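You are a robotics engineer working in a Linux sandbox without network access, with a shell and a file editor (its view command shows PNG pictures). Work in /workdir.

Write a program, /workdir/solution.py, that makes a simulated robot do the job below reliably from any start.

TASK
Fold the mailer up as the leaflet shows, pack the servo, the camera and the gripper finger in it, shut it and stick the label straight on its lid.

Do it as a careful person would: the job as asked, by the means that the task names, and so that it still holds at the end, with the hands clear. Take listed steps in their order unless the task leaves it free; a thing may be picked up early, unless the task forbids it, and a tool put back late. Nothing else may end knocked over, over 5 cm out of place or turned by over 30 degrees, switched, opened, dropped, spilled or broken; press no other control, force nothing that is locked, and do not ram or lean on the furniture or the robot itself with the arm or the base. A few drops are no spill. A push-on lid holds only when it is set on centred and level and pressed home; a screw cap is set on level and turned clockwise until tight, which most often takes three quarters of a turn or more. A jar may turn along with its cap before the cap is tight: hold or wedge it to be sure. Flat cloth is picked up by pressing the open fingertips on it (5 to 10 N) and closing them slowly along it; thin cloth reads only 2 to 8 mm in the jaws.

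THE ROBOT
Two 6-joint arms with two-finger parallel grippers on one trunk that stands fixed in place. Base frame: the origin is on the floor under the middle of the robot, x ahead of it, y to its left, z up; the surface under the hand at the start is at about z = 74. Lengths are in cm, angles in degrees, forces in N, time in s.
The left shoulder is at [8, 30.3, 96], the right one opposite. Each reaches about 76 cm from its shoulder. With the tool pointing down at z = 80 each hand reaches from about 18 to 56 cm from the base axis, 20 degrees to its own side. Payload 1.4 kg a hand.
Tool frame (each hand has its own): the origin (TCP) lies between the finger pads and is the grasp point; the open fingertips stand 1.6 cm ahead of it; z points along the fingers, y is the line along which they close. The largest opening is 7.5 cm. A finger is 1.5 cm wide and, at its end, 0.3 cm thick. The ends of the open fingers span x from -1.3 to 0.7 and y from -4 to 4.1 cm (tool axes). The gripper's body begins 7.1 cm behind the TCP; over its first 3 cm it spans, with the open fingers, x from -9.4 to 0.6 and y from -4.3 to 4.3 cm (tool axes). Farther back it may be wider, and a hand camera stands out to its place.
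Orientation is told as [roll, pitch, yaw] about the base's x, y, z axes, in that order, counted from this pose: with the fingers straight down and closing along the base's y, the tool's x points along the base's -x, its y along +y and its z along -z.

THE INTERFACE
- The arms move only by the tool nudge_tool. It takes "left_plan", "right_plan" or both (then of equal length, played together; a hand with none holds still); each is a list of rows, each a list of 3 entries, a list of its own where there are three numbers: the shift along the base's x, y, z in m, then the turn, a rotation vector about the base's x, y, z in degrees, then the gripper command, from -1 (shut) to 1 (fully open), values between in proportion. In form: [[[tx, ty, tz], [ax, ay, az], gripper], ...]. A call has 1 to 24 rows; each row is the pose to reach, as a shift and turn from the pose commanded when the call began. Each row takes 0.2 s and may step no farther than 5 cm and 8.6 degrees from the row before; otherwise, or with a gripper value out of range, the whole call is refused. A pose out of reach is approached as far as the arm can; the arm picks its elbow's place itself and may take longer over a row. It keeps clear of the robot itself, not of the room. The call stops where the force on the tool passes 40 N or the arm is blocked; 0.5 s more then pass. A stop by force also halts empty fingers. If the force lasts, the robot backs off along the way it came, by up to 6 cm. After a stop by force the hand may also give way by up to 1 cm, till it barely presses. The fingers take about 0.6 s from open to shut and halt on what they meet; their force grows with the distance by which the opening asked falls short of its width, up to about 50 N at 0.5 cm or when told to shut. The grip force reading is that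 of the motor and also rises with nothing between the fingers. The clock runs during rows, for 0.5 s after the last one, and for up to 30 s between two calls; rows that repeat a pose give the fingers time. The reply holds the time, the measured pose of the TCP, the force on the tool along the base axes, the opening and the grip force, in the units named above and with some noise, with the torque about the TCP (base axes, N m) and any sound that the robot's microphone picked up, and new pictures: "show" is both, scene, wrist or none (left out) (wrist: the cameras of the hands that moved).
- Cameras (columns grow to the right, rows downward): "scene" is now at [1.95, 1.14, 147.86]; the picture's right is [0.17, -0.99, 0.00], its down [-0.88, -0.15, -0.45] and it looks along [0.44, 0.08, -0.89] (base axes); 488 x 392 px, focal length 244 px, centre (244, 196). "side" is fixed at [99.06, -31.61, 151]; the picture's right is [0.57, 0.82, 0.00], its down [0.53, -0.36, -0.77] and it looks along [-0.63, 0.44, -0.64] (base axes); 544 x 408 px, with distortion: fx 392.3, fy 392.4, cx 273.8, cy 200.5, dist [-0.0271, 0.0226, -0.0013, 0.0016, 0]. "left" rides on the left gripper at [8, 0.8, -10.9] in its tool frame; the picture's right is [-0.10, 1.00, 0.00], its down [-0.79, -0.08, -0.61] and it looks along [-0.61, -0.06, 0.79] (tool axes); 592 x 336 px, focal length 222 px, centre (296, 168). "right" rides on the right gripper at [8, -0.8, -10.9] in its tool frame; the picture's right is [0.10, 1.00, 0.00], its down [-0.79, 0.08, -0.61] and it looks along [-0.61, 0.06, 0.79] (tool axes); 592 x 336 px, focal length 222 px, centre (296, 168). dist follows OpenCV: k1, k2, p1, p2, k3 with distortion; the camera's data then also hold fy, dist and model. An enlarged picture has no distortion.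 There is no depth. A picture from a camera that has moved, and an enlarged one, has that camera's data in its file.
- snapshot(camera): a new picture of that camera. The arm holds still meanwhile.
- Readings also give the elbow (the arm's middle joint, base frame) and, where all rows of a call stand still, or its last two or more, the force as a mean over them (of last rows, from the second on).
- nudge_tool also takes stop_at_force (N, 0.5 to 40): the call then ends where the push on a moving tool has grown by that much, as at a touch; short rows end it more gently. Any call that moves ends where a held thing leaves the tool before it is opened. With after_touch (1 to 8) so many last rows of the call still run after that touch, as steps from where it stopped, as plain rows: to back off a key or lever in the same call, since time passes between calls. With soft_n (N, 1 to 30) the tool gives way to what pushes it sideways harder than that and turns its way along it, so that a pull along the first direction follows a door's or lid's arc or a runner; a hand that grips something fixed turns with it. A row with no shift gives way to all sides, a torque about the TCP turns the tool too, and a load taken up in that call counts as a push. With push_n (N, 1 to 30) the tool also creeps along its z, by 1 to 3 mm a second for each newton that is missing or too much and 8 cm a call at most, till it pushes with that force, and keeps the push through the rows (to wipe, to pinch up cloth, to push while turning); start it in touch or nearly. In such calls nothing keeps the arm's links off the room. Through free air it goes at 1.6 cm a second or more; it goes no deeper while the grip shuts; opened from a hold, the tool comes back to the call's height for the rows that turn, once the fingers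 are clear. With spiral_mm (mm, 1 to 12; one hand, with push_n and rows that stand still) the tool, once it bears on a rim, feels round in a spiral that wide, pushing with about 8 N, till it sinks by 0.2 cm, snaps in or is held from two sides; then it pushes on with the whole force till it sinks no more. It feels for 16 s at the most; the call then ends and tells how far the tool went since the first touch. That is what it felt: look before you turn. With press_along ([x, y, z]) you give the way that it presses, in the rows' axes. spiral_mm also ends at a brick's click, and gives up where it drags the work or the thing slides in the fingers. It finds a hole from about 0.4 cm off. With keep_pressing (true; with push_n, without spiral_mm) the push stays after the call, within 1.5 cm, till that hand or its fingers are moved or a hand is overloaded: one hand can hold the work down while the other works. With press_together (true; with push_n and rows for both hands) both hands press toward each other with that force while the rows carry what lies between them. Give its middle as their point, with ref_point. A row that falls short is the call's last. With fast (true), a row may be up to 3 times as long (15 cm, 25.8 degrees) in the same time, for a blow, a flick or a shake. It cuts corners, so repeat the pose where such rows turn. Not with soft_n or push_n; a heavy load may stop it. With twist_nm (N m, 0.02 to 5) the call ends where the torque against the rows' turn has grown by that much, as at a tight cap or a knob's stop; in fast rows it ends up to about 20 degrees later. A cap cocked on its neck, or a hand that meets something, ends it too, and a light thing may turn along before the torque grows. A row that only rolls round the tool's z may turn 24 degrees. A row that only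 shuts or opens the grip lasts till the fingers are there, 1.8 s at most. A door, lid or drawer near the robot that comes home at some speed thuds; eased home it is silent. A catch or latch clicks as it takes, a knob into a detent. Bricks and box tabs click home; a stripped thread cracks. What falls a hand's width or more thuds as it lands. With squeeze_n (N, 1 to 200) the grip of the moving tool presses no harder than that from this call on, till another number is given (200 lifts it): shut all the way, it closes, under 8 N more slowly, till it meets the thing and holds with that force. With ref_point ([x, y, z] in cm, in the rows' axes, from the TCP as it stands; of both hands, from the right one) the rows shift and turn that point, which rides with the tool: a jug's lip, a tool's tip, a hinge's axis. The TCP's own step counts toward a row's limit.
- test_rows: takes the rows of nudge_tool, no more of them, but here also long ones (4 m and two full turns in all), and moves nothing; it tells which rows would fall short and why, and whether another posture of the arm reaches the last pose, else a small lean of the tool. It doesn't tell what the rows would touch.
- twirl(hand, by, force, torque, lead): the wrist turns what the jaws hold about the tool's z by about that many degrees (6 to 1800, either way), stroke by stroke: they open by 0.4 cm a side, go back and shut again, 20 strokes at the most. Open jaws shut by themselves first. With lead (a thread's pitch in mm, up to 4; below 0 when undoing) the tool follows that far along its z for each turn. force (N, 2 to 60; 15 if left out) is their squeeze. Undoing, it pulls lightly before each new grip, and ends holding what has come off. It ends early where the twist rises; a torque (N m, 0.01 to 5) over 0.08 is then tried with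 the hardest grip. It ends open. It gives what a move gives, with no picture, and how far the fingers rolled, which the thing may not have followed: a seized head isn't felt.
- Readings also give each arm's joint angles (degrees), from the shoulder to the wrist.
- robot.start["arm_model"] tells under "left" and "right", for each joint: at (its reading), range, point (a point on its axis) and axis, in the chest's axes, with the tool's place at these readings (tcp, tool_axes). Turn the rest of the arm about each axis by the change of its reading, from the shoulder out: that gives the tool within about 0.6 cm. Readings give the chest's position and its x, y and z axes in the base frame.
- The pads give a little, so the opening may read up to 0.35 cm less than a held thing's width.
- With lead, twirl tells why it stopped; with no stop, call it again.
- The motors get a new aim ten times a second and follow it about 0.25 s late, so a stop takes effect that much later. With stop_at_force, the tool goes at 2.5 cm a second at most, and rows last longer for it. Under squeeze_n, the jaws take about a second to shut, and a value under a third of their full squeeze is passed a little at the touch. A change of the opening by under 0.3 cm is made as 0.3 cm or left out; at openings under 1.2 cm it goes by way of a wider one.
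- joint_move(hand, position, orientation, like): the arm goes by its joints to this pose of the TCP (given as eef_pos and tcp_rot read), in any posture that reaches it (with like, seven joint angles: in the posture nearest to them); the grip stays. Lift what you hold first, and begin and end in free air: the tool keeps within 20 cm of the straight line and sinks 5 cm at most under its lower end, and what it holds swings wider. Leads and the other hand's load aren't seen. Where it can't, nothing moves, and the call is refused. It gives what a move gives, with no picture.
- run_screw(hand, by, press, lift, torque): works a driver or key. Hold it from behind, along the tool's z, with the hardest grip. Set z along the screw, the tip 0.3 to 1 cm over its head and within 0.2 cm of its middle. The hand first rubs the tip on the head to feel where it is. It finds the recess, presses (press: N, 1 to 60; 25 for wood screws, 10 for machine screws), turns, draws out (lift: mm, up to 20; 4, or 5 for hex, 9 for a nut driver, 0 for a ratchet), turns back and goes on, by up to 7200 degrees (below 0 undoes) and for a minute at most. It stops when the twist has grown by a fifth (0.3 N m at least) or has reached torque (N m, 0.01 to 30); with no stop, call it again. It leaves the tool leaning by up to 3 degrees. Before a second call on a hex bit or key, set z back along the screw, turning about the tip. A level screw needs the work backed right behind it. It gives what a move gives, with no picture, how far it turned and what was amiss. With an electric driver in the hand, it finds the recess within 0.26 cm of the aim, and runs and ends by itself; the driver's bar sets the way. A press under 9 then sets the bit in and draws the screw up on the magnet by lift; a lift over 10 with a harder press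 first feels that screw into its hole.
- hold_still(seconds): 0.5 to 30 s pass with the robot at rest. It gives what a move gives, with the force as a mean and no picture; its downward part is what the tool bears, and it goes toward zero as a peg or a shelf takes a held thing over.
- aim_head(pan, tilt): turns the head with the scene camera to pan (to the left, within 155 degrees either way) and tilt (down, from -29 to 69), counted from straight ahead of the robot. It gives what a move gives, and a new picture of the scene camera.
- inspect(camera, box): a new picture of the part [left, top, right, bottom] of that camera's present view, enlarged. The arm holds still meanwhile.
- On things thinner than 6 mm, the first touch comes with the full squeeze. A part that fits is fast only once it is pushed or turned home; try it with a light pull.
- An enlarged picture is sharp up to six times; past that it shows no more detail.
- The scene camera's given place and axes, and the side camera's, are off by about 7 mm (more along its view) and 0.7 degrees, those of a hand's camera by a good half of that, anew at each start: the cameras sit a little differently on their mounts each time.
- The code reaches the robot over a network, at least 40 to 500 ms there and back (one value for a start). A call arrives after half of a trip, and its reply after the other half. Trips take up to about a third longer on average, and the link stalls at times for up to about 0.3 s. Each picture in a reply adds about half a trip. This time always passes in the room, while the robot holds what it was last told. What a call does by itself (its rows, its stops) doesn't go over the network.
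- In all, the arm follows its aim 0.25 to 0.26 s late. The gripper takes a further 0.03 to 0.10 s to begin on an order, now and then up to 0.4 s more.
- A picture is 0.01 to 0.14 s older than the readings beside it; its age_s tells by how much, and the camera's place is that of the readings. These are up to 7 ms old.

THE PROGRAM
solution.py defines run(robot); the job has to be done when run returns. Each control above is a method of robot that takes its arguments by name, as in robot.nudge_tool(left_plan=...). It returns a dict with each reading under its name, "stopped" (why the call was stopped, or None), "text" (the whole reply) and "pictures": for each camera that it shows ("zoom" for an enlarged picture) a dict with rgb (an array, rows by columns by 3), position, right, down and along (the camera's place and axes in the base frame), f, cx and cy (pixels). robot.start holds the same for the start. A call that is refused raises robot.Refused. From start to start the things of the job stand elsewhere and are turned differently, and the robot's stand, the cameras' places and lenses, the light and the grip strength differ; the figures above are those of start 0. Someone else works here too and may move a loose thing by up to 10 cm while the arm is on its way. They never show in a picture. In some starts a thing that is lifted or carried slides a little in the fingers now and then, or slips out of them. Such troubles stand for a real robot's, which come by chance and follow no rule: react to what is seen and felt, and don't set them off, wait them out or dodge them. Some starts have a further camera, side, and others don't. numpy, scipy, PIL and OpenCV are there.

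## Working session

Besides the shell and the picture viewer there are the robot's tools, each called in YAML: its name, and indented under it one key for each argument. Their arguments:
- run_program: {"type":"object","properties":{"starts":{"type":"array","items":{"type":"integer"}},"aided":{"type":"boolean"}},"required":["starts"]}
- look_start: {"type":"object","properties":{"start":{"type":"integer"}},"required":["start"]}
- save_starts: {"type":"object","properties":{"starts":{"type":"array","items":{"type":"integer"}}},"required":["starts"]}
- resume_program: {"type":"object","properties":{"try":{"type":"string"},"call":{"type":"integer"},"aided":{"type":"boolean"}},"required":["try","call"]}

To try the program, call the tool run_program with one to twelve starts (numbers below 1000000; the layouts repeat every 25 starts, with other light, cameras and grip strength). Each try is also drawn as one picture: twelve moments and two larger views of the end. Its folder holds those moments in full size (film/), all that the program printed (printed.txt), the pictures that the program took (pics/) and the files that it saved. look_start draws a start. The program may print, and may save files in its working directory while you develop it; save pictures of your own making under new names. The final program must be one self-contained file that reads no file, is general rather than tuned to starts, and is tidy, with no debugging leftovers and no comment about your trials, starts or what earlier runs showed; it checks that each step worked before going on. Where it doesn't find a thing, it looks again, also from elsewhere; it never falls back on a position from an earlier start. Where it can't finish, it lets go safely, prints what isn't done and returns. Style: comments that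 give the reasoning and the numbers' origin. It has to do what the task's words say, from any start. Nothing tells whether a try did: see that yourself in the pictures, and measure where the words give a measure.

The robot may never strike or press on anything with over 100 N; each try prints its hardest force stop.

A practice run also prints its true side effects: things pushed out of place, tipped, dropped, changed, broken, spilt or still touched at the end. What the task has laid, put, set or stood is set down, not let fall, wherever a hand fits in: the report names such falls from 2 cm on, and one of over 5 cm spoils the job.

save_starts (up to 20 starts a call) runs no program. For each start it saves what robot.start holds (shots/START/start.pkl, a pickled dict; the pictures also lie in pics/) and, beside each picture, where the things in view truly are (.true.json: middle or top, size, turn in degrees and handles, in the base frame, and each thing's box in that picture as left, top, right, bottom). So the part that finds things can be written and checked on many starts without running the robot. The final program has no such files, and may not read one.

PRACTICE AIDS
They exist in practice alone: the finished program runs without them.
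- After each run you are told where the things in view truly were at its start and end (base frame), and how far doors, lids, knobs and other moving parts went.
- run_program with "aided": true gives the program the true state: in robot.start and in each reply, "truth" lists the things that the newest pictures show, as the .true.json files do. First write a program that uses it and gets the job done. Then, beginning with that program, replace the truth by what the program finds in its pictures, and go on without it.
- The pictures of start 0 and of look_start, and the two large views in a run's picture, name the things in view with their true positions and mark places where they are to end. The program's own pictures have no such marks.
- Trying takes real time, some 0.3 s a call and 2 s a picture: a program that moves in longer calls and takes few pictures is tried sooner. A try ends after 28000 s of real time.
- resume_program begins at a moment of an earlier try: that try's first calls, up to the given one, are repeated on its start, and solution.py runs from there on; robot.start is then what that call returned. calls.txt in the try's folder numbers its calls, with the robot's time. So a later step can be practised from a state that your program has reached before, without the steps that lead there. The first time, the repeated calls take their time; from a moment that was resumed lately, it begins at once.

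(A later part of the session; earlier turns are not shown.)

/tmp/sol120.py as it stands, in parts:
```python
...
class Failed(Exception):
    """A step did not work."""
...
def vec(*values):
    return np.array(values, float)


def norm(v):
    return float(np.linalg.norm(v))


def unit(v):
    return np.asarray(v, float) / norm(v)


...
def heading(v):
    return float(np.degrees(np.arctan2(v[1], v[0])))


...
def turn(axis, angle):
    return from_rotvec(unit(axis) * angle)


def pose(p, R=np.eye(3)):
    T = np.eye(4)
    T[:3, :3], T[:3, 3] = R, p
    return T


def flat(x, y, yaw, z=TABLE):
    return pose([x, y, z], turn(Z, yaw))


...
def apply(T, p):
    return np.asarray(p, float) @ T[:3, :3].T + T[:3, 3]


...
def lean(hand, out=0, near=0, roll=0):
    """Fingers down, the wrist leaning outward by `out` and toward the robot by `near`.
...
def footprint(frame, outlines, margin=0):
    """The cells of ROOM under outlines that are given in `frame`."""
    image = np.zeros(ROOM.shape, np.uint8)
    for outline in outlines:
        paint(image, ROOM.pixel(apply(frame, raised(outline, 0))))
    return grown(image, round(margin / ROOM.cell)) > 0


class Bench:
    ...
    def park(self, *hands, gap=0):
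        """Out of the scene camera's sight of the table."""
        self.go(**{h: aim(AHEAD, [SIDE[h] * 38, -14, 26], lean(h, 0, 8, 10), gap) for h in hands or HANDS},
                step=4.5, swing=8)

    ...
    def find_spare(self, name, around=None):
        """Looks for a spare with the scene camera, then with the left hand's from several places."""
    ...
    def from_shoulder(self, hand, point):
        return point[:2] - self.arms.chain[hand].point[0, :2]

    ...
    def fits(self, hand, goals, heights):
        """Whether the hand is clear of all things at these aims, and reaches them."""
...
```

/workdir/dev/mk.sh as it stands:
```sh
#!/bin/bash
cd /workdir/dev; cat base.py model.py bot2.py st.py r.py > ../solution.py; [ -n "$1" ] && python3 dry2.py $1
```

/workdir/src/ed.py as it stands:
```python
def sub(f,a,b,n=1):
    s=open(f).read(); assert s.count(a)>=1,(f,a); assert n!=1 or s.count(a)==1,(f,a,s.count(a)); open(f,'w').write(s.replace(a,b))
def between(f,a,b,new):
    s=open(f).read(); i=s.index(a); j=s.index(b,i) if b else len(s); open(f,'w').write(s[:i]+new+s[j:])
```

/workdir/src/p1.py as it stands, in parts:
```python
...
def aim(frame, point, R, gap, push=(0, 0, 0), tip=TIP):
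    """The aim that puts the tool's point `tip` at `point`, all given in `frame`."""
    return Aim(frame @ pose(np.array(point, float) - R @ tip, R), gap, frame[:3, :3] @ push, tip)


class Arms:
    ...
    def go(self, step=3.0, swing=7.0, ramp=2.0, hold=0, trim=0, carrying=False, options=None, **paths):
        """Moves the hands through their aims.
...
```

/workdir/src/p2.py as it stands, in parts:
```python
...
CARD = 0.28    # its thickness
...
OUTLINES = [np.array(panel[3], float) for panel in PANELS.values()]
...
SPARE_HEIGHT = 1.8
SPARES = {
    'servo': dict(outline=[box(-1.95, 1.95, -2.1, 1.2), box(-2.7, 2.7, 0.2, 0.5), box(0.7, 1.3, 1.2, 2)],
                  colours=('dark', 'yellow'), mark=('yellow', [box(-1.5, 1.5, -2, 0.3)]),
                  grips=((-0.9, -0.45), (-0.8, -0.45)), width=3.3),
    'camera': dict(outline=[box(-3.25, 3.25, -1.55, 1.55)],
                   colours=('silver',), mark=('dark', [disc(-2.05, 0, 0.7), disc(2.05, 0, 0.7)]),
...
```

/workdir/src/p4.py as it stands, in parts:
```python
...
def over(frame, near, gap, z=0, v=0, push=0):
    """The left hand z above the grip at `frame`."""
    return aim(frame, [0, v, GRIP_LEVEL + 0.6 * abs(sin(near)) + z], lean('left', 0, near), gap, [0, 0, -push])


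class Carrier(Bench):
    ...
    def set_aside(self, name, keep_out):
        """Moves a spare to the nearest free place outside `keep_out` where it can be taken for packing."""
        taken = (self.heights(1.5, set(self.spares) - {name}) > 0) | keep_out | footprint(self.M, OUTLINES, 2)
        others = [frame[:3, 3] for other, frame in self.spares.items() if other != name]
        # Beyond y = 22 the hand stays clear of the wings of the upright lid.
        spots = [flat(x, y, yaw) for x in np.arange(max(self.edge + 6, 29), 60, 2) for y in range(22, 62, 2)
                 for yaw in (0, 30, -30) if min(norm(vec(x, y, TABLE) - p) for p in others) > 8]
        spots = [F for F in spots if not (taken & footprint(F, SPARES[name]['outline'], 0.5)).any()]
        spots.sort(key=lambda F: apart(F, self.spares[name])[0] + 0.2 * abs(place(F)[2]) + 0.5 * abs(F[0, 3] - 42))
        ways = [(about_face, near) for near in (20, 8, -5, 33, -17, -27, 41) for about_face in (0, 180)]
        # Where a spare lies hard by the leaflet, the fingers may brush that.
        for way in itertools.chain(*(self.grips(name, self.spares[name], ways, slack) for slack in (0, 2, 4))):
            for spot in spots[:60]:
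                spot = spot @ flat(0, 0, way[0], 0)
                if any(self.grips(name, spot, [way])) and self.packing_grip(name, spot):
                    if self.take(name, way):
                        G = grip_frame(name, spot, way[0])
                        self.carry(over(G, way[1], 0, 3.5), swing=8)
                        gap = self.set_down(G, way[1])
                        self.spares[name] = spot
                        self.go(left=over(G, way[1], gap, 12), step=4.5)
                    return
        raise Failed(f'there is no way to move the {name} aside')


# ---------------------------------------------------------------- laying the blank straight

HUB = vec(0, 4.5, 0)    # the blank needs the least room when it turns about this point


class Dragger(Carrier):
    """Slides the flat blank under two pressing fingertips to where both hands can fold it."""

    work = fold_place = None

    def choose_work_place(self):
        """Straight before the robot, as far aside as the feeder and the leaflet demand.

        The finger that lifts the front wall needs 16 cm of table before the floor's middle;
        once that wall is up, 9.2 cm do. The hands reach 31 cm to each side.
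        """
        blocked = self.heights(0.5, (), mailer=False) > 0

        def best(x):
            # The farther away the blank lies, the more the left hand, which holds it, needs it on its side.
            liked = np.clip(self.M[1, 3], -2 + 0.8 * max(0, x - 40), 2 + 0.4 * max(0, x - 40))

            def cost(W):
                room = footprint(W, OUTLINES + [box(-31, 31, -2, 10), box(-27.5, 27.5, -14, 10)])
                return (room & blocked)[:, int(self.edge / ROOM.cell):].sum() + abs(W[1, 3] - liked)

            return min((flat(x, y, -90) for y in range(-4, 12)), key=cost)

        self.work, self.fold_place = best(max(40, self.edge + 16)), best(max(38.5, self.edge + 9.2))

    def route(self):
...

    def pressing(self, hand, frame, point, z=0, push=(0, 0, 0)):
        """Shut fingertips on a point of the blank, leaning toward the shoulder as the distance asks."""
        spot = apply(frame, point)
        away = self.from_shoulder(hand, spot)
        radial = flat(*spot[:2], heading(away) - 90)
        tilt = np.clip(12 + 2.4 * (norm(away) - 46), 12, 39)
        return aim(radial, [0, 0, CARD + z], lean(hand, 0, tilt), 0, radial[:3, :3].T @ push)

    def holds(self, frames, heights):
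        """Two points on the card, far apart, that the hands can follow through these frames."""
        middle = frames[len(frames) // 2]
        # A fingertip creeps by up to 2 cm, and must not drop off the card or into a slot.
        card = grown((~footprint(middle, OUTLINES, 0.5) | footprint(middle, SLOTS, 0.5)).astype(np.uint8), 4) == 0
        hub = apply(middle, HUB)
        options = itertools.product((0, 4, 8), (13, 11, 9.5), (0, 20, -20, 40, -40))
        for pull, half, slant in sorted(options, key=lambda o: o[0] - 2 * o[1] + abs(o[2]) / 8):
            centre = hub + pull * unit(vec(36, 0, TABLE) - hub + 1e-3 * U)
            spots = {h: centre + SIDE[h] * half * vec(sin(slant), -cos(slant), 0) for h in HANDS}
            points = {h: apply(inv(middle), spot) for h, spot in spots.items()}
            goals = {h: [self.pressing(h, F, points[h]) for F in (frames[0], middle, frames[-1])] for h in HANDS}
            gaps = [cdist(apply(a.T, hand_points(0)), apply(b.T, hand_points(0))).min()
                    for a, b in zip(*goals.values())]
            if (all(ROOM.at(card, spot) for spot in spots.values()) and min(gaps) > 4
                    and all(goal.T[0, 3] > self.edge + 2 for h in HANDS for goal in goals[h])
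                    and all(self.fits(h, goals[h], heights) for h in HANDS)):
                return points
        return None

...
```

View /tmp/m2.png

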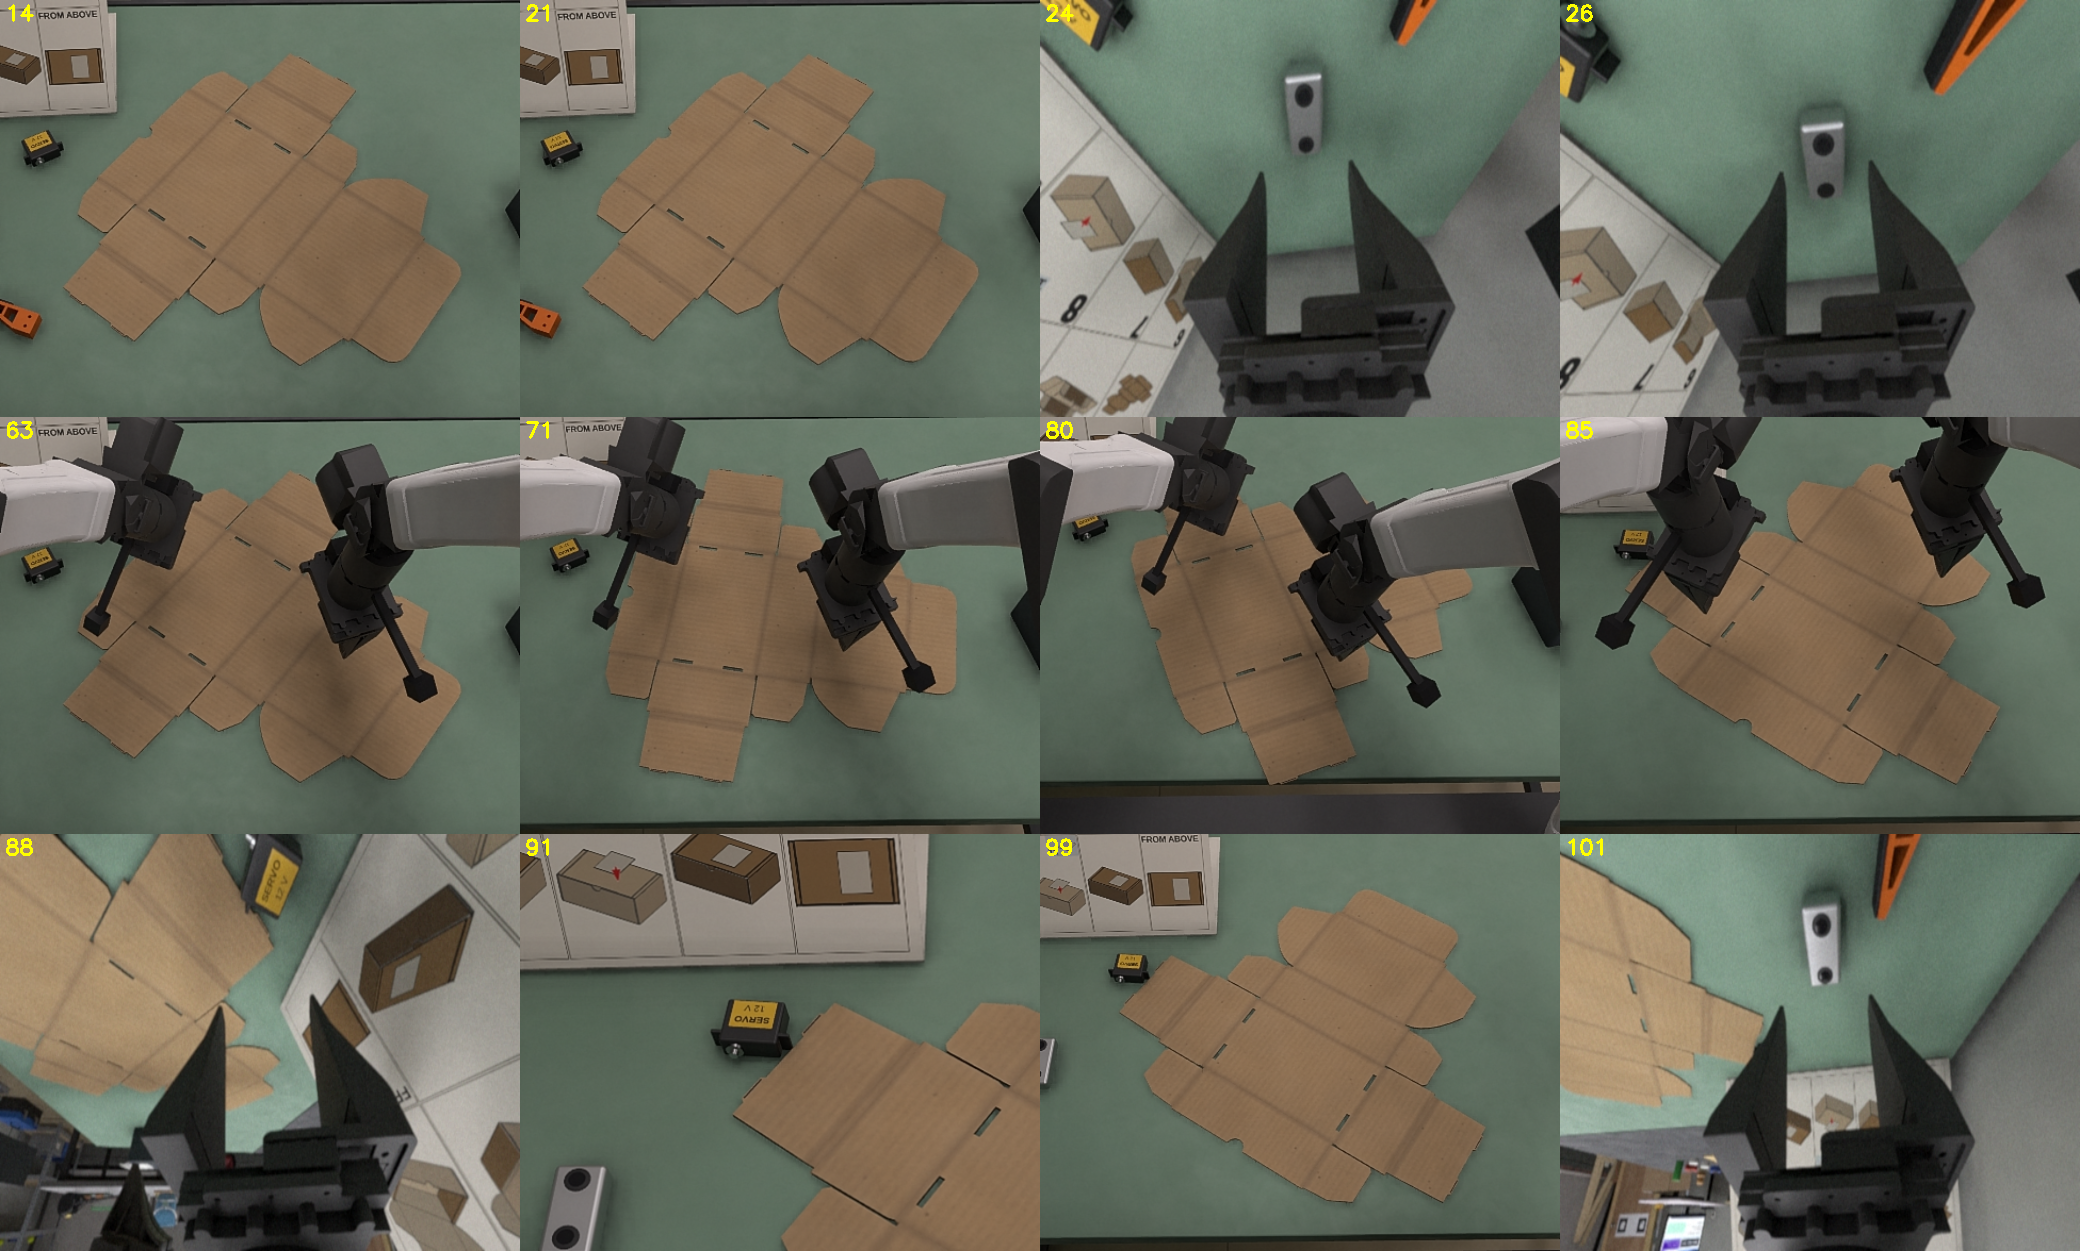

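```bash
cd /workdir; cat src/p6.py; grep -n "SPARES = " -A14 src/p2.py; grep -n "SPARE_HEIGHT" src/p2.py
```

```text
# ---------------------------------------------------------------- packing, shutting, labelling

TRIES = 3           # for each step
LID_TOP = 6.9       # of the shut lid
# The right arm's postures, as joint angles, with its fingers level and with them pointing down.
WRIST_LEVEL, WRIST_DOWN = (10, 10, 140, -50, 12, 105), (20, 27, 99, 30, 70, -61)
LABEL_U = 2.5       # where the leaflet shows the label on the lid, its long side from front to back
# The right hand's lean outward and its roll on the label: the second way is for a feeder that
# stands so that the last joint would pass its end.
LABEL_HOLDS = [(0, 90), (10, -90)]


def on_lid(lid, back=0, lift=0):
    """A point `back` from the lid's front crease and `lift` over it, with the lid that far down from upright."""
    return vec(0, 6.15, 6.95) + (11.94 - back) * vec(0, -sin(lid), cos(lid)) + lift * vec(0, cos(lid), sin(lid))


def on_flap(lid, bend, radius):
    return on_lid(lid) + radius * vec(0, -sin(lid + bend), cos(lid + bend))


class Job(Folder):
    """Packs the box, shuts it and labels it."""

    label_in_hand, label_hold = False, LABEL_HOLDS[0]

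    def in_box(self, frame):
        return np.all(np.abs(apply(inv(self.M), frame[:3, 3])[:2]) < (9, 6))

    def pack(self, name):
        u = BERTHS[name][0]
        for _ in range(5):
            self.centre_box()
            self.find_spare(name, self.spares[name][:2, 3])
            if self.in_box(self.spares[name]):
                return
            way = self.packing_grip(name, self.spares[name])
            if way is None:
                self.set_aside(name, footprint(self.M, [box(-20, 20, -14, 14)]))
            elif self.take(name, way):
                break
        else:
            raise Failed(f'the {name} could not be taken')
        _, near, v = way

        def berth(side=u):
            return self.M @ flat(side, v, 0, CARD)

        # High up, the hand keeps away from the lid as far as the spare's front end allows.
        held = inv(grip_frame(name, np.eye(4), way[0]))
        front_end = v + min(apply(held, raised(outline, 0))[:, 1].min() for outline in SPARES[name]['outline'])
        offset = max(-2.5, -5 - front_end)
        # Low over the table for as long as can be; then over the side wall and in.
        # The way there leads round the lid's wing, from which even the hand's camera is clear at u = -31.
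        now = self.arms.aim['left']
        side, back, _ = apply(inv(self.M), now.T[:3, 3])
        around = [now.but(min(0, -31 - side) * self.M[:3, 0])] if back > -4 else []
        self.carry(around + [over(berth(u), near, 0, 3.5, -2) for u in (-26, -17)], swing=8)
        self.look()
        self.carry([over(berth(-16), near, 0, OVER_WALL, -2.5), over(berth(0.8 * u), near, 0, OVER_WALL, offset)])
        if self.look():
            self.carry(over(berth(0.8 * u), near, 0, OVER_WALL, offset))
        self.carry(over(berth(), near, 0, 3, 0.25 * offset), step=2.5)
        self.check_follows('left', most=1.2)
        gap = self.set_down(berth(), near)
        self.spares[name] = berth() @ held
        self.go(left=[over(berth(0.8 * u), near, gap, 9, -2.5), over(berth(-15), near, gap, 12, -4)])

    def check_packed(self):
        """All three must lie inside; one that is seen elsewhere on the table is packed again."""
        self.centre_box()
        view = self.zoom(self.M[:3, 3] + 2 * Z, 15)
        for name in SPARES:
            score, frame = spot_spare(view, name, self.M[:2, 3] - 11, self.M[:2, 3] + 11)
            if score < LIKELY or not self.in_box(frame):
                self.pack(name)

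    def wing(self, hand, bend, gap, back=0, push=0, lid=0, out=42):
        s = SIDE[hand]
        frame = self.M @ about(vec(0, 6.15, 6.95), U, lid)
        point = s * (8.72 + 4.4 * cos(bend)), 6.15 - 4.4 * sin(bend), 15.1
        return aim(frame, point, turn(Z, -s * bend) @ lean(hand, out, 0, 90), gap,
                   tip=TCP).but(back=back, push=-push * Z)

    def bend_wings(self):
        """Both hands turn the wings in, and by them lower the lid till they enter the box."""
        def rest(hand, gap, back=0):
            return self.wing(hand, self.folds.get(f'{hand} wing', 0), gap, back, lid=self.folds.get('lid', 0))

        # Wings that were bent before have sprung back, to 47 degrees at the most.
        loose = {**each('wing', (0, 54)), 'lid': (0, 30)} if self.folds.get('left wing') else None
        if loose:
            self.folds.update(each('wing', 47), lid=0)
            self.look(loose)
        self.go(**{h: self.at([SIDE[h] * 21, 2, 22], lean(h, 35, 0, 70), 3.5) for h in HANDS}, step=4.5, swing=8)
        self.approach(lambda: {h: rest(h, 3.5, 7) for h in HANDS})
        self.both(rest, [(3.5,)])
        self.both(rest, [(0,)], hold=2)
        for hand in HANDS:
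            self.check_grip(hand)
        start = min(self.folds.get(name, 0) for name in each('wing', 0))
        self.folds.update(each('wing', 90))
        self.both(self.wing, [(bend, 0, 0, 1) for bend in (20, 35, 55, 70, 82, 94) if bend > start], step=1.5)
        self.both(self.wing, [(94, 0, 0, 2.5, lid) for lid in (5, 10, 15, 20, 25, 30, 34, 38)], step=1.5)
        self.folds['lid'] = 38
        self.check_follows(*HANDS)

    def backstop(self, push=0, off=0, z=4.8, u=1):
        """The left hand behind the back wall, which keeps the box from sliding away."""
        return self.at([u, 6.75 + off, z], lean('left', 54, -14, 90), 0, [0, -push, 0])

    def get_behind(self):
        if apart(self.arms.aim['left'].T, self.backstop().T)[0] > 2:
            self.go(left=[self.at([-16, 8, 12], lean('left', 38, -3, 80), 0),
                          self.backstop(0, 2.2, 8, -3), self.backstop(0, 1.5)])
        self.go(left=self.backstop(0, 0.1), step=1)

    def bend_flap(self):
        """The right hand takes the tuck flap from the side and bends it down; the left lets go of its wing."""
        def flap(lid, bend, gap, back=0, push=(0, 0)):
            along = vec(0, -sin(lid + bend), cos(lid + bend))
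            dip = np.interp(lid + bend, [38, 65, 100], [4.5, 3, 1.5])
            R = turn(Z, -1.5 * back) @ tool(vec(-cos(dip), 0, -sin(dip)), along)
            return self.at(on_flap(lid, bend, 3.6) + (8.3 + back) * U, R, gap, [0, push[0], -push[1]], TCP)

        def let_go(hand):
            self.go(**{hand: self.wing(hand, 90, 1.5, lid=38)}, hold=1)
            self.go(**{hand: self.wing(hand, 90, 1.5, 3.3, lid=38, out=34)})

        def take(lid, bend):
            self.go(right=self.arms.by_joints('right', flap(lid, bend, 3, 6), WRIST_LEVEL))
            self.go(right=flap(lid, bend, 3))
            self.pinch('right', flap(lid, bend, 0))

        if self.arms.aim['left'].push.any():
            self.go(right=self.wing('right', 91, 0, lid=38), left=self.wing('left', 93, 0, push=5, lid=38))
            let_go('right')
            self.go(right=self.at([16, -7, 15], lean('right', 25, 50, 20), 3))
            take(38, 0)
            self.go(right=flap(38, 0, 0, push=(0, 1)), left=self.wing('left', 91, 0, lid=38))
            let_go('left')
            self.go(left=self.at([-16, -7, 14], lean('left', 25, 45, 25), 3))
        else:
            # The hands have backed off after some trouble, and the lid rests on its wings.
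            self.look_at_lid()
            take(self.folds['lid'], self.folds['flap'])
        self.get_behind()
        for lid, bend, push in ((40, 22, 2), (42, 50, 2), (42, 75, 2), (42, 104, 2), (40, 75, 1), (38, 52, 0)):
            self.go(right=flap(lid, bend, 0, push=(push, push / 2)), left=self.backstop(0.8 * push),
                    step=1.5, hold=1, trim=0.6)
        self.check_grip('right')
        self.go(right=flap(37, 49, 2.5), left=self.backstop(0, 0.3), hold=2)
        self.go(right=flap(37, 49, 2.5, 8))
        self.folds.update(lid=35, flap=46)

    def look_at_lid(self):
        """The lid stands edge on to the scene camera, so the right hand looks from the side.

        Tells whether the flap's tip is behind the front wall.
        """
        self.go(right=self.arms.by_joints('right', self.at([21, -4, 19], lean('right', 14, 12, 90), 7.5), WRIST_DOWN))
        self.look()
        self.folds = likeliest_folds(self.snap('right'), self.M, self.folds, {'lid': (24, 90), 'flap': (12, 126)})
        tip = on_flap(self.folds['lid'], self.folds['flap'], 6.16)
        return tip[1] > -7 and tip[2] < 8

    def tuck_flap(self):
        """One finger on the flap and one on the lid steer the flap behind the front wall."""
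        def astride(lid, bend, radius=4.3, lift=0, push=(0, 0), more=0):
            lower = on_flap(lid, bend, radius) + (0.14 + more) * vec(0, cos(lid + bend), sin(lid + bend))
            span = on_lid(lid, 2.6, 0.14 + lift + more) - lower
            gap, near = min(7.5, norm(span)), max(12, heading(span[1:]))
            return self.at(lower + vec(1, gap / 2 * cos(near), gap / 2 * sin(near)), lean('right', 12, near, 90),
                           gap, [0, push[0], -push[1]])

        for _ in range(3):
            if self.look_at_lid():
                return
            lid, bend = self.folds['lid'], self.folds['flap']
            if lid > 58:
                raise Failed('the flap lies outside the front wall')
            self.get_behind()
            self.go(right=astride(lid, bend, lift=2).but(back=5))
            self.go(right=astride(lid, bend, lift=2).but(back=1), trim=0.6)
            for low, flap, *more in ((38, 50, 4.3, 2, (0, 0.5)), (41, 65, 4.3, 1.5, (0.5, 1.5)),
                                     (44, 80, 4.3, 0.8, (1.5, 2.5)), (46, 95, 4.3, 0.3, (2.5, 2.5)),
                                     (48, 108, 4.3, 0, (3, 2.5)), (51, 118, 4.3, 0, (2.5, 2.5)),
                                     (58, 118, 4.2, 0, (2, 3)), (64, 116, 3.9, 0, (2, 3)), (70, 112, 3.3, 0, (2, 3))):
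                self.go(right=astride(max(low, lid), flap, *more), left=self.backstop(0.6 * more[2][0]),
                        step=0.7, hold=1, trim=0.6)
            self.go(right=astride(70, 112, 3.3, more=0.8), left=self.backstop(0, 0.5), hold=2)
            self.go(right=astride(70, 112, 3.3, more=1.5).but(back=5, shift=6 * Z))
            self.folds.update(lid=64, flap=108)
        raise Failed('the flap does not go behind the front wall')

    def press_lid(self):
        def finger(lid, push, lift=0):
            return self.at(on_lid(lid, 2, 0) + vec(1, 0, 0.2 + lift), lean('right', 20, 10, 90), 0, [0, 0, -push])

        lid = self.folds['lid']
        self.get_behind()
        self.go(right=[finger(lid, 0, 6), finger(lid, 0, 1)], left=self.backstop(0, 0.5))
        self.go(right=[finger(max(lid, low), push) for low, push in ((72, 2), (80, 4), (88, 6), (90, 15))],
                step=0.7, hold=2)
        self.folds.update(lid=90, flap=90)
        shut = self.arms.miss('right')[2] < 0.4
        self.go(right=[finger(90, 0), finger(90, 0, 6)],
                left=[self.backstop(0, 1), self.backstop(0, 1.5, 10, -5)], ramp=5)
        self.go(left=self.at([-19, -4, 17], lean('left', 20, 20, 70), 2), step=4.5)
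        if not (self.look_at_lid() and shut and self.folds['lid'] > 83):
            raise Failed('the lid is not shut')
        self.folds.update(lid=90, flap=90)

    def label_fingers(self, frame, v, z, near, gap=0):
        """The tip of the right hand's lower finger at v and z in `frame`."""
        out, roll = self.label_hold
        return aim(frame, vec(0, v, z) + gap / 2 * vec(0, cos(near), sin(near)), lean('right', out, near, roll), gap)

    def take_label(self):
        """The lower finger lifts the label's free end; then the fingers shut on it and peel it off."""
        def low(v, z, gap):
            return self.label_fingers(self.label, v, z, 33, gap)

        if self.label_in_hand:
            return
        for _ in range(3):
            self.find_label()
            for self.label_hold in LABEL_HOLDS + LABEL_HOLDS[:1]:
                if self.reaches('right', low(-2.3, 0.6, 0)):
                    break
            self.go(right=[low(-6, 11, 4), low(-6.5, 4, 4)], step=4.5, swing=8, hold=1)
            # The hand's own camera tells where the label lies to the fingers, also in height.
            seen, share = fit_label(self.snap('right'), self.label, 0.03)
            if share > 0.4:
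                break
            self.go(right=low(-6, 11, 4))
            self.park('right')
        else:
            raise Failed('the hand\'s camera does not see the label')
        self.label = seen
        self.go(right=low(-5.4, -1.3, 4))
        self.go(right=low(-5.2, -1.3, 4), trim=0.8)
        self.go(right=low(-3.65, -1.3, 4), step=0.5, trim=0.6)
        # The free end swings up about a line near v = -1.3, till it lies along the finger's pad.
        self.go(right=[low(v, z, 4) for v, z in ((-3.25, -0.55), (-2.9, 0), (-2.35, 0.6))], step=0.3, trim=0.6)
        self.go(right=[low(-2.35, 0.6, gap) for gap in (3.3, 2.6, 2, 1.4, 0.8, 0)], hold=2, trim=0.3)
        self.go(right=[low(v, z, 0) for v, z in ((-2, 1.7), (-1.3, 3), (-0.3, 4.5), (0.5, 6))], step=0.5)
        self.label_in_hand = True
        self.go(right=low(0.5, 10, 0), step=1.5)

    def stick_label(self):
        """Lays the label's far end on the lid, pins it there with the left hand, lets go and dabs it down."""
        def holding(v, z, gap=0, near=68):
            return self.label_fingers(self.M @ pose([LABEL_U, 0, LID_TOP]) @ amend, v, z, near, gap)

        def dab(v, z, push=0, u=LABEL_U):
            return self.at([u, v, LID_TOP + z], lean('left', 30, -5, 90), 0, [0, 0, -push])

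        amend = np.eye(4)
        self.go(right=self.label_fingers(self.M @ pose(18 * U), -3, 18, 45))
        self.look()
        self.approach(lambda: dict(right=holding(-1.8, 6), left=dab(5, 7, u=-11)))
        for _ in range(3):
            self.go(right=holding(-1.8, 4.6), trim=0.8, hold=1)
            # The label may lie askew in the fingers. It hangs by 29 degrees, its middle 2.4 from the fingertips.
            straight = self.M @ pose([LABEL_U, -1.8, LID_TOP + 4.6], turn(U, -29)) @ pose([0, 2.4, 0])
            seen, share = spot_held_label(self.zoom(straight[:3, 3], 10), straight)
            if share < 0.3:
                self.label_in_hand = False
                raise Failed('the label is not in the hand')
            u, _, yaw = place(inv(self.M) @ seen)
            if abs(u - LABEL_U) < 0.5 and abs(yaw) < 1.5:
                break
            amend = flat(0, 0, -yaw, 0) @ pose([LABEL_U - u, 0, 0]) @ amend
        for v, z in ((-1.75, 2.4), (-2.05, 1.3), (-2.15, 0.6)):
            self.go(right=holding(v, z), step=0.4, trim=0.6)
        self.go(left=[dab(5, 7, u=-5), dab(3, 3), dab(3, 0.5)], step=2)
        self.go(left=dab(3, 0, 4), step=0.3, hold=1)
        self.label_in_hand = False
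        self.go(right=holding(-2.15, 0.6, 1), hold=2)
        # On the way back the wrist rises, to pass over the robot's own beam.
        self.go(right=[holding(-3.2, 0.7, 1, 66), holding(-5.5, 0.9, 1, 59)], step=0.5)
        self.go(right=self.label_fingers(self.M @ pose(12 * U), -7, 13, 50, 1), step=2)
        # Wiping would drag the box along.
        last = 3
        for v in (0.5, -1.5, -3.2):
            self.go(left=[dab(last, 1), dab(v, 1), dab(v, 0, 6)], step=1, ramp=3, hold=1)
            last = v
        self.go(left=[dab(last, 0), dab(last, 5), dab(0, 9, u=-15)])
        self.park()
        self.look()
        wanted = self.M @ pose([LABEL_U, 0, LID_TOP])
        seen, share = fit_label(self.zoom(wanted[:3, 3], 13), wanted, 0.003)
        if share < 0.4 or apart(seen, wanted)[1] > 5:
            raise Failed('the label is not straight on the lid')

    def back_off(self):
        """Takes all force off, puts back a spare that is held, and draws both hands back along their fingers."""
        for hand in HANDS:
            self.arms.aim[hand] = Aim(self.arms.true(hand), self.arms.aim[hand].gap)
        with suppress(Failed):
            self.put_back()
        for hand in HANDS:
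            now = self.arms.aim[hand]
            gap = 0 if hand == 'right' and self.label_in_hand else min(7.5, self.arms.gap(hand) + 1.2)
            with suppress(Failed):
                self.go(**{hand: now.but(gap=gap)}, hold=2, options=dict(squeeze_n=200))
        for hand in HANDS:
            now = self.arms.aim[hand]
            for way in (now.but(back=5), now.but(back=5, shift=6 * Z)) if now.T[2, 3] < TABLE + 20 else ():
                with suppress(Failed):
                    self.go(**{hand: way})
        with suppress(Failed):
            self.park()

    def steps(self):
        """What is to be done, each with the moves that do it. A step that fails is begun anew."""
        return [('measuring the blank', [self.calibrate]), ('finding the things', [self.survey]),
                ('laying the blank straight', [self.lay_straight, self.calibrate_in_place, self.lay_straight]),
                ('bending the inner walls', [self.bend_inner_walls]),
                ('raising the front wall', [self.lift_front_wall, self.raise_front_wall]),
                *((f'folding the {h} front ear', [partial(self.fold_front_ear, h)]) for h in HANDS[::-1]),
                *((f'folding the {h} back ear', [partial(self.fold_back_ear, h)]) for h in HANDS),
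                ('folding the right side',
                 [self.raise_back_wall, partial(self.fold_side, 'right'), self.change_holder]),
                ('folding the left side', [self.hold_right_wall, partial(self.fold_side, 'left'), self.slide_box]),
                *((f'packing the {name}', [partial(self.pack, name)]) for name in SPARES),
                ('checking what is packed', [self.check_packed]),
                ('bending the wings', [self.bend_wings]), ('bending the flap', [self.bend_flap]),
                ('shutting the lid', [self.tuck_flap, self.press_lid]),
                ('sticking the label on', [self.take_label, self.stick_label])]


def run(robot):
    job = Job(robot)
    steps = job.steps()
    for done, (what, moves) in enumerate(steps):
        for _ in range(TRIES):
            try:
                for move in moves:
                    move()
                break
            # A fit that finds nothing to work on in its picture raises ValueError.
            except (Failed, ValueError, robot.Refused) as trouble:
                print(f'Trouble in {what}: {trouble}.')
                with suppress(robot.Refused):
                    job.back_off()
        else:
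            print('Not done: ' + ', '.join(what for what, _ in steps[done:]) + '.')
            return
    print('The mailer is folded, packed, shut and labelled.')
370:SPARES = {
371-    'servo': dict(outline=[box(-1.95, 1.95, -2.1, 1.2), box(-2.7, 2.7, 0.2, 0.5), box(0.7, 1.3, 1.2, 2)],
372-                  colours=('dark', 'yellow'), mark=('yellow', [box(-1.5, 1.5, -2, 0.3)]),
373-                  grips=((-0.9, -0.45), (-0.8, -0.45)), width=3.3),
374-    'camera': dict(outline=[box(-3.25, 3.25, -1.55, 1.55)],
375-                   colours=('silver',), mark=('dark', [disc(-2.05, 0, 0.7), disc(2.05, 0, 0.7)]),
376-                   grips=((-1.3, 0), (1.3, 0)), width=3.1),
377-    'gripper finger': dict(outline=[[(-4, -1.2), (4, -1.4), (4, -0.7), (-1.7, 1.45), (-4, 1.45)]],
378-                           colours=('orange',), mark=('orange', [box(-3.9, -1.7, -1.1, 1.35)]),
379-                           grips=((-2.85, 0.1), (-2.35, 0.1)), width=2.65)}
380-SURE, LIKELY = 2.9, 2.2                # scores of spot_spare; a spare in plain sight gets 3.4
381-LABEL_LEVEL = TABLE + 7.5
382-LABEL = box(-3, 3, -4, 4)             # its free end, at -y, overhangs the feeder
383-FEEDER = box(-6, 6, -1.7, 10.2)       # in the label's frame
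384-
369:SPARE_HEIGHT = 1.8
391:        chart = Chart(low, high, cell, TABLE + SPARE_HEIGHT)
397:        smear = camera[:2] / camera[2] * SPARE_HEIGHT
```

```bash
cd /workdir; cat src/dry.py src/fake.py; cat mk.sh 2>/dev/null || cat src/mk.sh; cat src/p0.py | sed -n 1,132p | grep -n "def \|^class\|^[A-Z]" ; for s in 364 366 367 374; do echo == $s; cat runs/121_start$s/printed.txt; done
```

```text
# kinematic dry run of the whole job with vision replaced by the truth: dry.py layouts [-v] [-u until]
import sys,os,pickle,time,traceback
sys.path.insert(0,'/workdir/src'); sys.path.insert(0,'/workdir/dev')
import fake
from lay import truth
from scipy.spatial import cKDTree
exec(''.join(open(f'/workdir/src/p{i}.py').read() for i in range(7)))
EDGES=[19.5,20,30,20,21,21,20.5,22,21.5,18,19,18,19.5,19,27,20.5,31.5,20,19.5,19,25,21,25.5,18.5,24.5]
verbose='-v' in sys.argv; until=int(sys.argv[sys.argv.index('-u')+1]) if '-u' in sys.argv else 99
class Dry(Job):
    def calibrate(s,*a):
        if a: return s.park()
        T=s.T; s.M=flat(*T['mailer']['centre'][:2],T['mailer']['yaw']); s.park()
    def survey(s):
        T=s.T; s.edge=EDGES[s.n]; s.spares={k:flat(*T[k]['centre'][:2],T[k]['yaw']) for k in SPARES}; s.label=flat(*T['label']['centre'][:2],T['label']['yaw'],81.5)
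        s.fixtures[:,:31]=PLATE
        v=View(s.arms.robot.start['pictures']['scene']); c=v.from_above(ROOM); P=ROOM.points()
        # leaflet: white cells at the back left, extended to the left
        w=cv2.morphologyEx((c['silver']&(c['white'])&(P[...,0]>50)&(P[...,1]>5)).astype(np.uint8),cv2.MORPH_OPEN,np.ones((3,3)))
        x,y=LEAF[s.n]; s.fixtures*=0; s.raise_fixtures((P[...,0]>x)&(P[...,1]>y)|(P[...,1]>YMAX[s.n]))
    def look(s,loose=None):
        for k in loose or (): s.folds.setdefault(k,0)
        return False
    def find_spare(s,*a): pass
    def find_blank(s): pass
    def find_label(s): pass
    def snap(s,c): pass
    def zoom(s,*a): pass
    def check_grip(s,*a): pass
    def check_packed(s): pass
    def look_at_lid(s):
        s.go(right=s.arms.by_joints('right', s.at([21, -4, 19], lean('right', 14, 12, 90), 7.5), WRIST_DOWN)); return s.folds['lid']>60
    def check_follows(s,*a,**k): pass
    def set_aside(s,name,k):
        was=place(s.spares[name]); Job.set_aside(s,name,k); print('   aside',name,was,'->',place(s.spares[name]))
    def stroke(s,route):
        was=place(s.M); Job.stroke(s,route); print('   stroke',was,'->',place(s.M))
    def take(s,name,way,**k):
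        s.cur=name; print('   take',name,way); return Job.take(s,name,way)
    def against(s,*a,**k):
        Job.against(s,*a,**k)
        if s.folds.get('front')==0: s.folds['front']=15
    def bears(s,h): return True
    def seat_inner_wall(s,h):
        s.click=True; Job.seat_inner_wall(s,h)
LEAF={0:(58,10),1:(60,12),2:(73,13),3:(59,14),4:(62,9),5:(64,21),6:(60,2),7:(62,14),8:(63,2),9:(55,11),10:(57,18),11:(55,0),12:(60,11),13:(58,6),14:(69,11),15:(61,8),16:(73,10),17:(58,0),18:(59,11),19:(58,9),20:(66,14),21:(61,7),22:(67,18),23:(57,21),24:(66,13)}
YMAX=[62,58,55,63,56,70,50,60,49,59,67,48,60,52,59,54,57,48,58,57,63,54,66,70,61]
spot_spare=lambda v,name,lo,hi:(3.5,J.spares[name])
fit_label=lambda v,f,r:(f,1)
spot_held_label=lambda v,f:(f,1)
CLOUD=[]
for o in OUTLINES:
    g=np.stack(np.meshgrid(np.arange(o[:,0].min(),o[:,0].max()+.01,.4),np.arange(o[:,1].min(),o[:,1].max()+.01,.4)),-1).reshape(-1,2)
    CLOUD.append(raised(np.array([p for p in g if cv2.pointPolygonTest(o.astype(np.float32),tuple(map(float,p)),True)>-0.02]),.14))
def watch(h,parts,T,gap):
    out=[]
    if J.label is None: return out
    H=J.heights(0,(),mailer=False)
    for k,p in parts.items():
        u=ROOM.at(H,p); d=(p[:,2]-TABLE-u)[(u>0)&(u!=PLATE)]
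        if len(d) and d.min()<0.3 and k not in('upper',): out.append((f'{h[0]} {k}-fixture',d.min()))
        if k not in('fa','fb') and p[:,2].min()<TABLE+1 and k!='upper': out.append((f'{h[0]} {k}-table',p[:,2].min()-TABLE))
    if verbose:
        pts=np.vstack([apply(F,c) for F,c in zip(folded(J.M,J.folds),CLOUD)]); ids=np.concatenate([[i]*len(c) for i,c in enumerate(CLOUD)]); tree=cKDTree(pts)
        for k,p in parts.items():
            if k in('fa','fb'): p=p[np.linalg.norm(p-apply(T,[0,0,1.6]),axis=1)>3+gap/2]
            d,i=tree.query(p,distance_upper_bound=0.5)
            if d.min()<0.5: out.append((f'{h[0]} {k}-{list(PANELS)[ids[i[d.argmin()]]]}',d.min()))
    return out
_near=Chain.nearest; LEANS={}
def nearest(self,T,q,tip):
    q=_near(self,T,q,tip); a=apart(self.forward(q),T)[1]
    if a>2.5: k=(R.what,R.n+1,'l' if self.point[0,1]>0 else 'r'); LEANS[k]=max(LEANS.get(k,0),round(a))
    return q
Chain.nearest=nearest
for n in eval(sys.argv[1]):
    LEANS.clear()
    R=fake.Fake(n); R.watch=watch; R.check='-q' not in sys.argv; J=Dry(R); J.T=truth(n); J.n=n; print('#### layout',n)
    if '-r' in sys.argv: R.rec=[]
    call=J.arms.call
    def c(name,**k):
        r=call(name,**k); J.arms.heard+='click'
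        if getattr(J,'cur',None) and r.get('left_finger_gap',1)<0.1: J.arms.reply=dict(r,left_finger_gap=3)
        return r
    J.arms.call=c
    try:
        for i,(what,step) in enumerate(J.steps()):
            if i>=until: break
            R.what=what
            if verbose or R.check: print('  =',what,R.n,round(R.r['t']))
            for m in step: m()
        print('   ok',R.n,round(R.r['t']),'work',place(J.work),'tests',R.__dict__.get('tests'),R.__dict__.get('where') if R.check else '')
    except Failed as e: print('   FAILED',what,e,[f.name for f in traceback.extract_tb(e.__traceback__)][1:-3],traceback.extract_tb(e.__traceback__)[-5].line if len(traceback.extract_tb(e.__traceback__))>4 else '')
    if LEANS: print('   LEANS',LEANS)
    if '-r' in sys.argv: pickle.dump(R.rec,open('/tmp/rec.pkl','wb'))
# kinematic stand-in for the robot: checks reach, hand-hand and hand-body clearance
import sys,pickle,os,runpy,json,glob,numpy as np
sys.path.insert(0,'/workdir/dev')
from base import *
import hand
from lay import truth
np.set_printoptions(legacy='1.25',suppress=True,precision=1,linewidth=200)
class Fake:
    class Refused(Exception): pass
    def __init__(s,n):
        s.start=pickle.load(open(f'/workdir/shots/{n}/start.pkl','rb')); s.start['truth']=list(truth(n).values()); s.r=dict(s.start); s.r['text']=''; s.n=0; s.fake=n
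        s.ch={h:Chain(s.start['arm_model'][h],np.array(s.start['chest position'])) for h in HANDS}
        s.T={h:pose(s.r[h+'_eef_pos'],from_rpy(s.r[h+'_tcp_rot'])) for h in HANDS}
        s.q={h:np.array(s.r[h+'_joint angles'])[[0,1,3,4,5,6]] for h in HANDS}; s.watch=None; s.check=True
    def nudge_tool(s,left_plan=None,right_plan=None,**k):
        s.r=dict(s.r); s.n+=1; T0=dict(s.T); N=len(left_plan or right_plan); worst={}
        for i in range(N):
            for h,pl in (('left',left_plan),('right',right_plan)):
                if pl is None: continue
                d,a,g=pl[i]; T=pose(T0[h][:3,3]+100*np.array(d),from_rotvec(a)@T0[h][:3,:3]); q,e=s.ch[h].solve(T,s.q[h])
                if e>0.1: print('ROW SHORT',s.n,h,i,T[:3,3].round(1),q.round(0),e)
                s.T[h],s.q[h]=T,q
                s.r[h+'_eef_pos']=T[:3,3].tolist(); s.r[h+'_tcp_rot']=to_rpy(T[:3,:3]).tolist(); s.r[h+'_joint angles']=np.insert(q,2,0).tolist(); s.r[h+'_finger_gap']=3.75*(g+1)
            if hasattr(s,'__dict__') and 'rec' in s.__dict__: s.rec.append((s.what,s.n,dict(s.T),dict(s.q),{h:s.r[h+'_finger_gap'] for h in HANDS}))
            if s.check and (N-1-i)%3==0:
                A={h:hand.arm(h,s.q[h],s.r[h+'_finger_gap']) for h in HANDS}; found=[]
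                if np.linalg.norm(s.T['left'][:3,3]-s.T['right'][:3,3])<45:
                    d=hand.dist(A['left'],A['right'])
                    if d[0]<3: found.append((f'hands {d[1]}-{d[2]}',d[0]))
                for h,pl in (('left',left_plan),('right',right_plan)):
                    if pl is None: continue
                    for kp,p in A[h].items():
                        db=np.hypot(np.maximum(p[:,0]-15,0),np.maximum(p[:,2]-89.5,0)).min()
                        if db<1 and kp not in('upper','fore'): found.append((f'{h[0]} {kp}-beam',db))
                    m=np.minimum(s.q[h]-s.ch[h].range[:,0],s.ch[h].range[:,1]-s.q[h])
                    if s.q[h][2]<50: found.append((f'{h[0]} elbow',s.q[h][2]))
                    if m.min()<5: found.append((f'{h[0]} J{m.argmin()+1}',m.min()))
                    if s.watch: found+=s.watch(h,A[h],s.T[h],s.r[h+'_finger_gap'])
                for kk,d in found: worst[kk]=min(worst.get(kk,99),d)
        if worst: print('  ',s.n,' '.join(f'[{k} {d:.1f}]' for k,d in worst.items()))
        s.r['t']+=0.5+0.2*N
        return s.r
    def test_rows(s,**k):
        s.tests=s.__dict__.get('tests',0)+1; s.__dict__.setdefault('where',{}).setdefault(s.what,0); s.where[s.what]+=1
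        if os.environ.get('MEET') and s.tests%2: return dict(text=os.environ['MEET'],stopped=None)
        return dict(text='every row is in reach',stopped=None)
    def __getattr__(s,n):
        if n.startswith('__'): raise AttributeError(n)
        def f(**k):
            s.n+=1; r=dict(s.r); r['pictures']=dict(s.start['pictures'],zoom=s.start['pictures']['scene']); return r
        return f
if __name__=='__main__':
    os.makedirs('/tmp/dry',exist_ok=True); os.chdir('/tmp/dry')
    R=Fake(int(sys.argv[1])); runpy.run_path('/workdir/solution.py')['run'](R); print('dry ok',R.r['t'])
#!/bin/bash
# usage: mk.sh "dev_run arguments"  (no argument: the plain program)
cd /workdir/src; cat p0.py p1.py p2.py p3.py p4.py p5.py p6.py > ../solution.py
if [ $# -gt 0 ]; then cat harness.py >> ../solution.py; [ -f extra.py ] && cat extra.py >> ../solution.py; echo "def run(robot): dev_run(robot,$1)" >> ../solution.py; fi
python3 -c "import ast;ast.parse(open('/workdir/solution.py').read())"
3:Lengths are in cm, angles in degrees and forces in N. Most poses are given in the mailer's
18:HANDS = ('left', 'right')
19:SIDE = {'left': -1, 'right': 1}
20:OTHER = {'left': 'right', 'right': 'left'}
21:U, V, Z = np.eye(3)
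22:TABLE = 74.0
25:class Failed(Exception):
29:class Stopped(Failed):
33:class Dropped(Failed):
39:def vec(*values):
43:def norm(v):
47:def unit(v):
51:def sin(angle):
55:def cos(angle):
59:def heading(v):
63:def wrap(angle, period=360):
67:def from_rotvec(v):
71:def rotvec(R):
75:def turn(axis, angle):
79:def pose(p, R=np.eye(3)):
85:def flat(x, y, yaw, z=TABLE):
89:def place(T):
94:def inv(T):
98:def apply(T, p):
102:def about(point, axis, angle):
107:def apart(A, B):
112:def between(A, B, share):
117:def tool(z, x):
124:def lean(hand, out=0, near=0, roll=0):
== 364
The mailer is folded, packed, shut and labelled.
== 366
The mailer is folded, packed, shut and labelled.
== 367
Trouble with the left wall: the left wall's tabs did not click home.
Trouble in packing the servo: a move ended early: stopped in row 1 (left hand): the held thing left the tool; the commanded pose is now the measured one.
Trouble in packing the gripper finger: a move ended early: stopped in row 3 (left hand): the held thing left the tool; the commanded pose is now the measured one.
The mailer is folded, packed, shut and labelled.
== 374
Trouble with the left wall: the left wall's tabs did not click home.
Trouble with the left wall: the left wall's tabs did not click home.
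Trouble with the left wall: a move ended early: stopped in row 3 (left hand): the force on the tool passed its limit at 42 N (the readings are from after the stop); the commanded pose is now the measured one.
Trouble in folding the left side: the left wall is not locked.
The mailer is folded, packed, shut and labelled.
```

```bash
cd /workdir/src; cat > /tmp/e1.py <<'E'
import sys; sys.path.insert(0,'/workdir/src')
from ed import sub, between
sub('p4.py', '''        """Moves a spare to the nearest free place outside `keep_out` where it can be taken for packing."""
''', '''        """Moves a spare to the nearest free place outside `keep_out` where it can be taken for packing.

        False if there is no way to do so.
        """
''')
sub('p4.py', '''                        self.go(left=over(G, way[1], gap, 12), step=4.5)
                    return
        raise Failed(f'there is no way to move the {name} aside')
''', '''                        self.go(left=over(G, way[1], gap, 12), step=4.5)
                    return True
        return self.draw_nearer(name)

    def pressing(self, hand, frame, point, z=0, push=(0, 0, 0)):
        """Shut fingertips z over the card's level, leaning toward the shoulder as the distance asks."""
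        spot = apply(frame, point)
        away = self.from_shoulder(hand, spot)
        radial = flat(*spot[:2], heading(away) - 90)
        tilt = np.clip(12 + 2.4 * (norm(away) - 46), 12, 39)
        return aim(radial, [0, 0, CARD + z], lean(hand, 0, tilt), 0, radial[:3, :3].T @ push)

    def draw_nearer(self, name):
        """Slides a spare that no grip gets at toward the shoulder, under a fingertip that presses on its top."""
        def finger(shift, z=0, push=(0, 0, 0)):
            return self.pressing('left', pose(shift) @ start, spot, SPARE_HEIGHT - CARD + z, push)

        self.park('left')
        self.find_spare(name, self.spares[name][:2, 3])
        start, spot = self.spares[name], vec(*SPARES[name]['grips'][1], 0)
        heights = self.heights(0, set(self.spares) - {name}, slack=2)
        taken = (heights > 0) | footprint(self.M, OUTLINES)
        for swerve in (0, -25, 25, -50, 50, -75, 75):
            way = turn(Z, swerve) @ -unit(np.r_[self.from_shoulder('left', start[:3, 3]), 0])
            swept = np.any([footprint(pose(far * way) @ start, SPARES[name]['outline']) for far in range(2, 10)], 0)
            if not (swept & taken).any() and self.fits('left', [finger(0 * way), finger(8 * way)], heights):
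                self.go(left=[finger(0 * way, z) for z in (11, 1.5)], step=4.5, swing=8)
                self.go(left=finger(0 * way, 0, -3 * Z), step=0.5, trim=0.8)
                self.go(left=finger(8 * way, 0, 2 * way - 3 * Z), step=1)
                self.go(left=[finger(8 * way, z) for z in (0.3, 11)], ramp=5)
                self.park('left')
                self.find_spare(name, start[:2, 3])
                return True
        return False
''')
between('p4.py', '''    def pressing(self, hand, frame, point, z=0, push=(0, 0, 0)):
        """Shut fingertips on a point of the blank''', '''    def holds(self''', '')
E
cat ed.py; python3 /tmp/e1.py; grep -n "def pressing" -A3 p4.py; grep -n "def holds" -B4 -A2 p4.py
```

```text
def sub(f,a,b,n=1):
    s=open(f).read(); assert s.count(a)>=1,(f,a); assert n!=1 or s.count(a)==1,(f,a,s.count(a)); open(f,'w').write(s.replace(a,b))
def between(f,a,b,new):
    s=open(f).read(); i=s.index(a); j=s.index(b,i) if b else len(s); open(f,'w').write(s[:i]+new+s[j:])
128:    def pressing(self, hand, frame, point, z=0, push=(0, 0, 0)):
129-        """Shut fingertips z over the card's level, leaning toward the shoulder as the distance asks."""
130-        spot = apply(frame, point)
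131-        away = self.from_shoulder(hand, spot)
209-                        + 20 * stray + 1.5 * norm(detour) + abs(angle) / 6)
210-                routes.append((cost, frames))
211-        return min(routes, key=lambda route: route[0])[1]
212-
213:    def holds(self, frames, heights):
214-        """Two points on the card, far apart, that the hands can follow through these frames."""
215-        middle = frames[len(frames) // 2]
```

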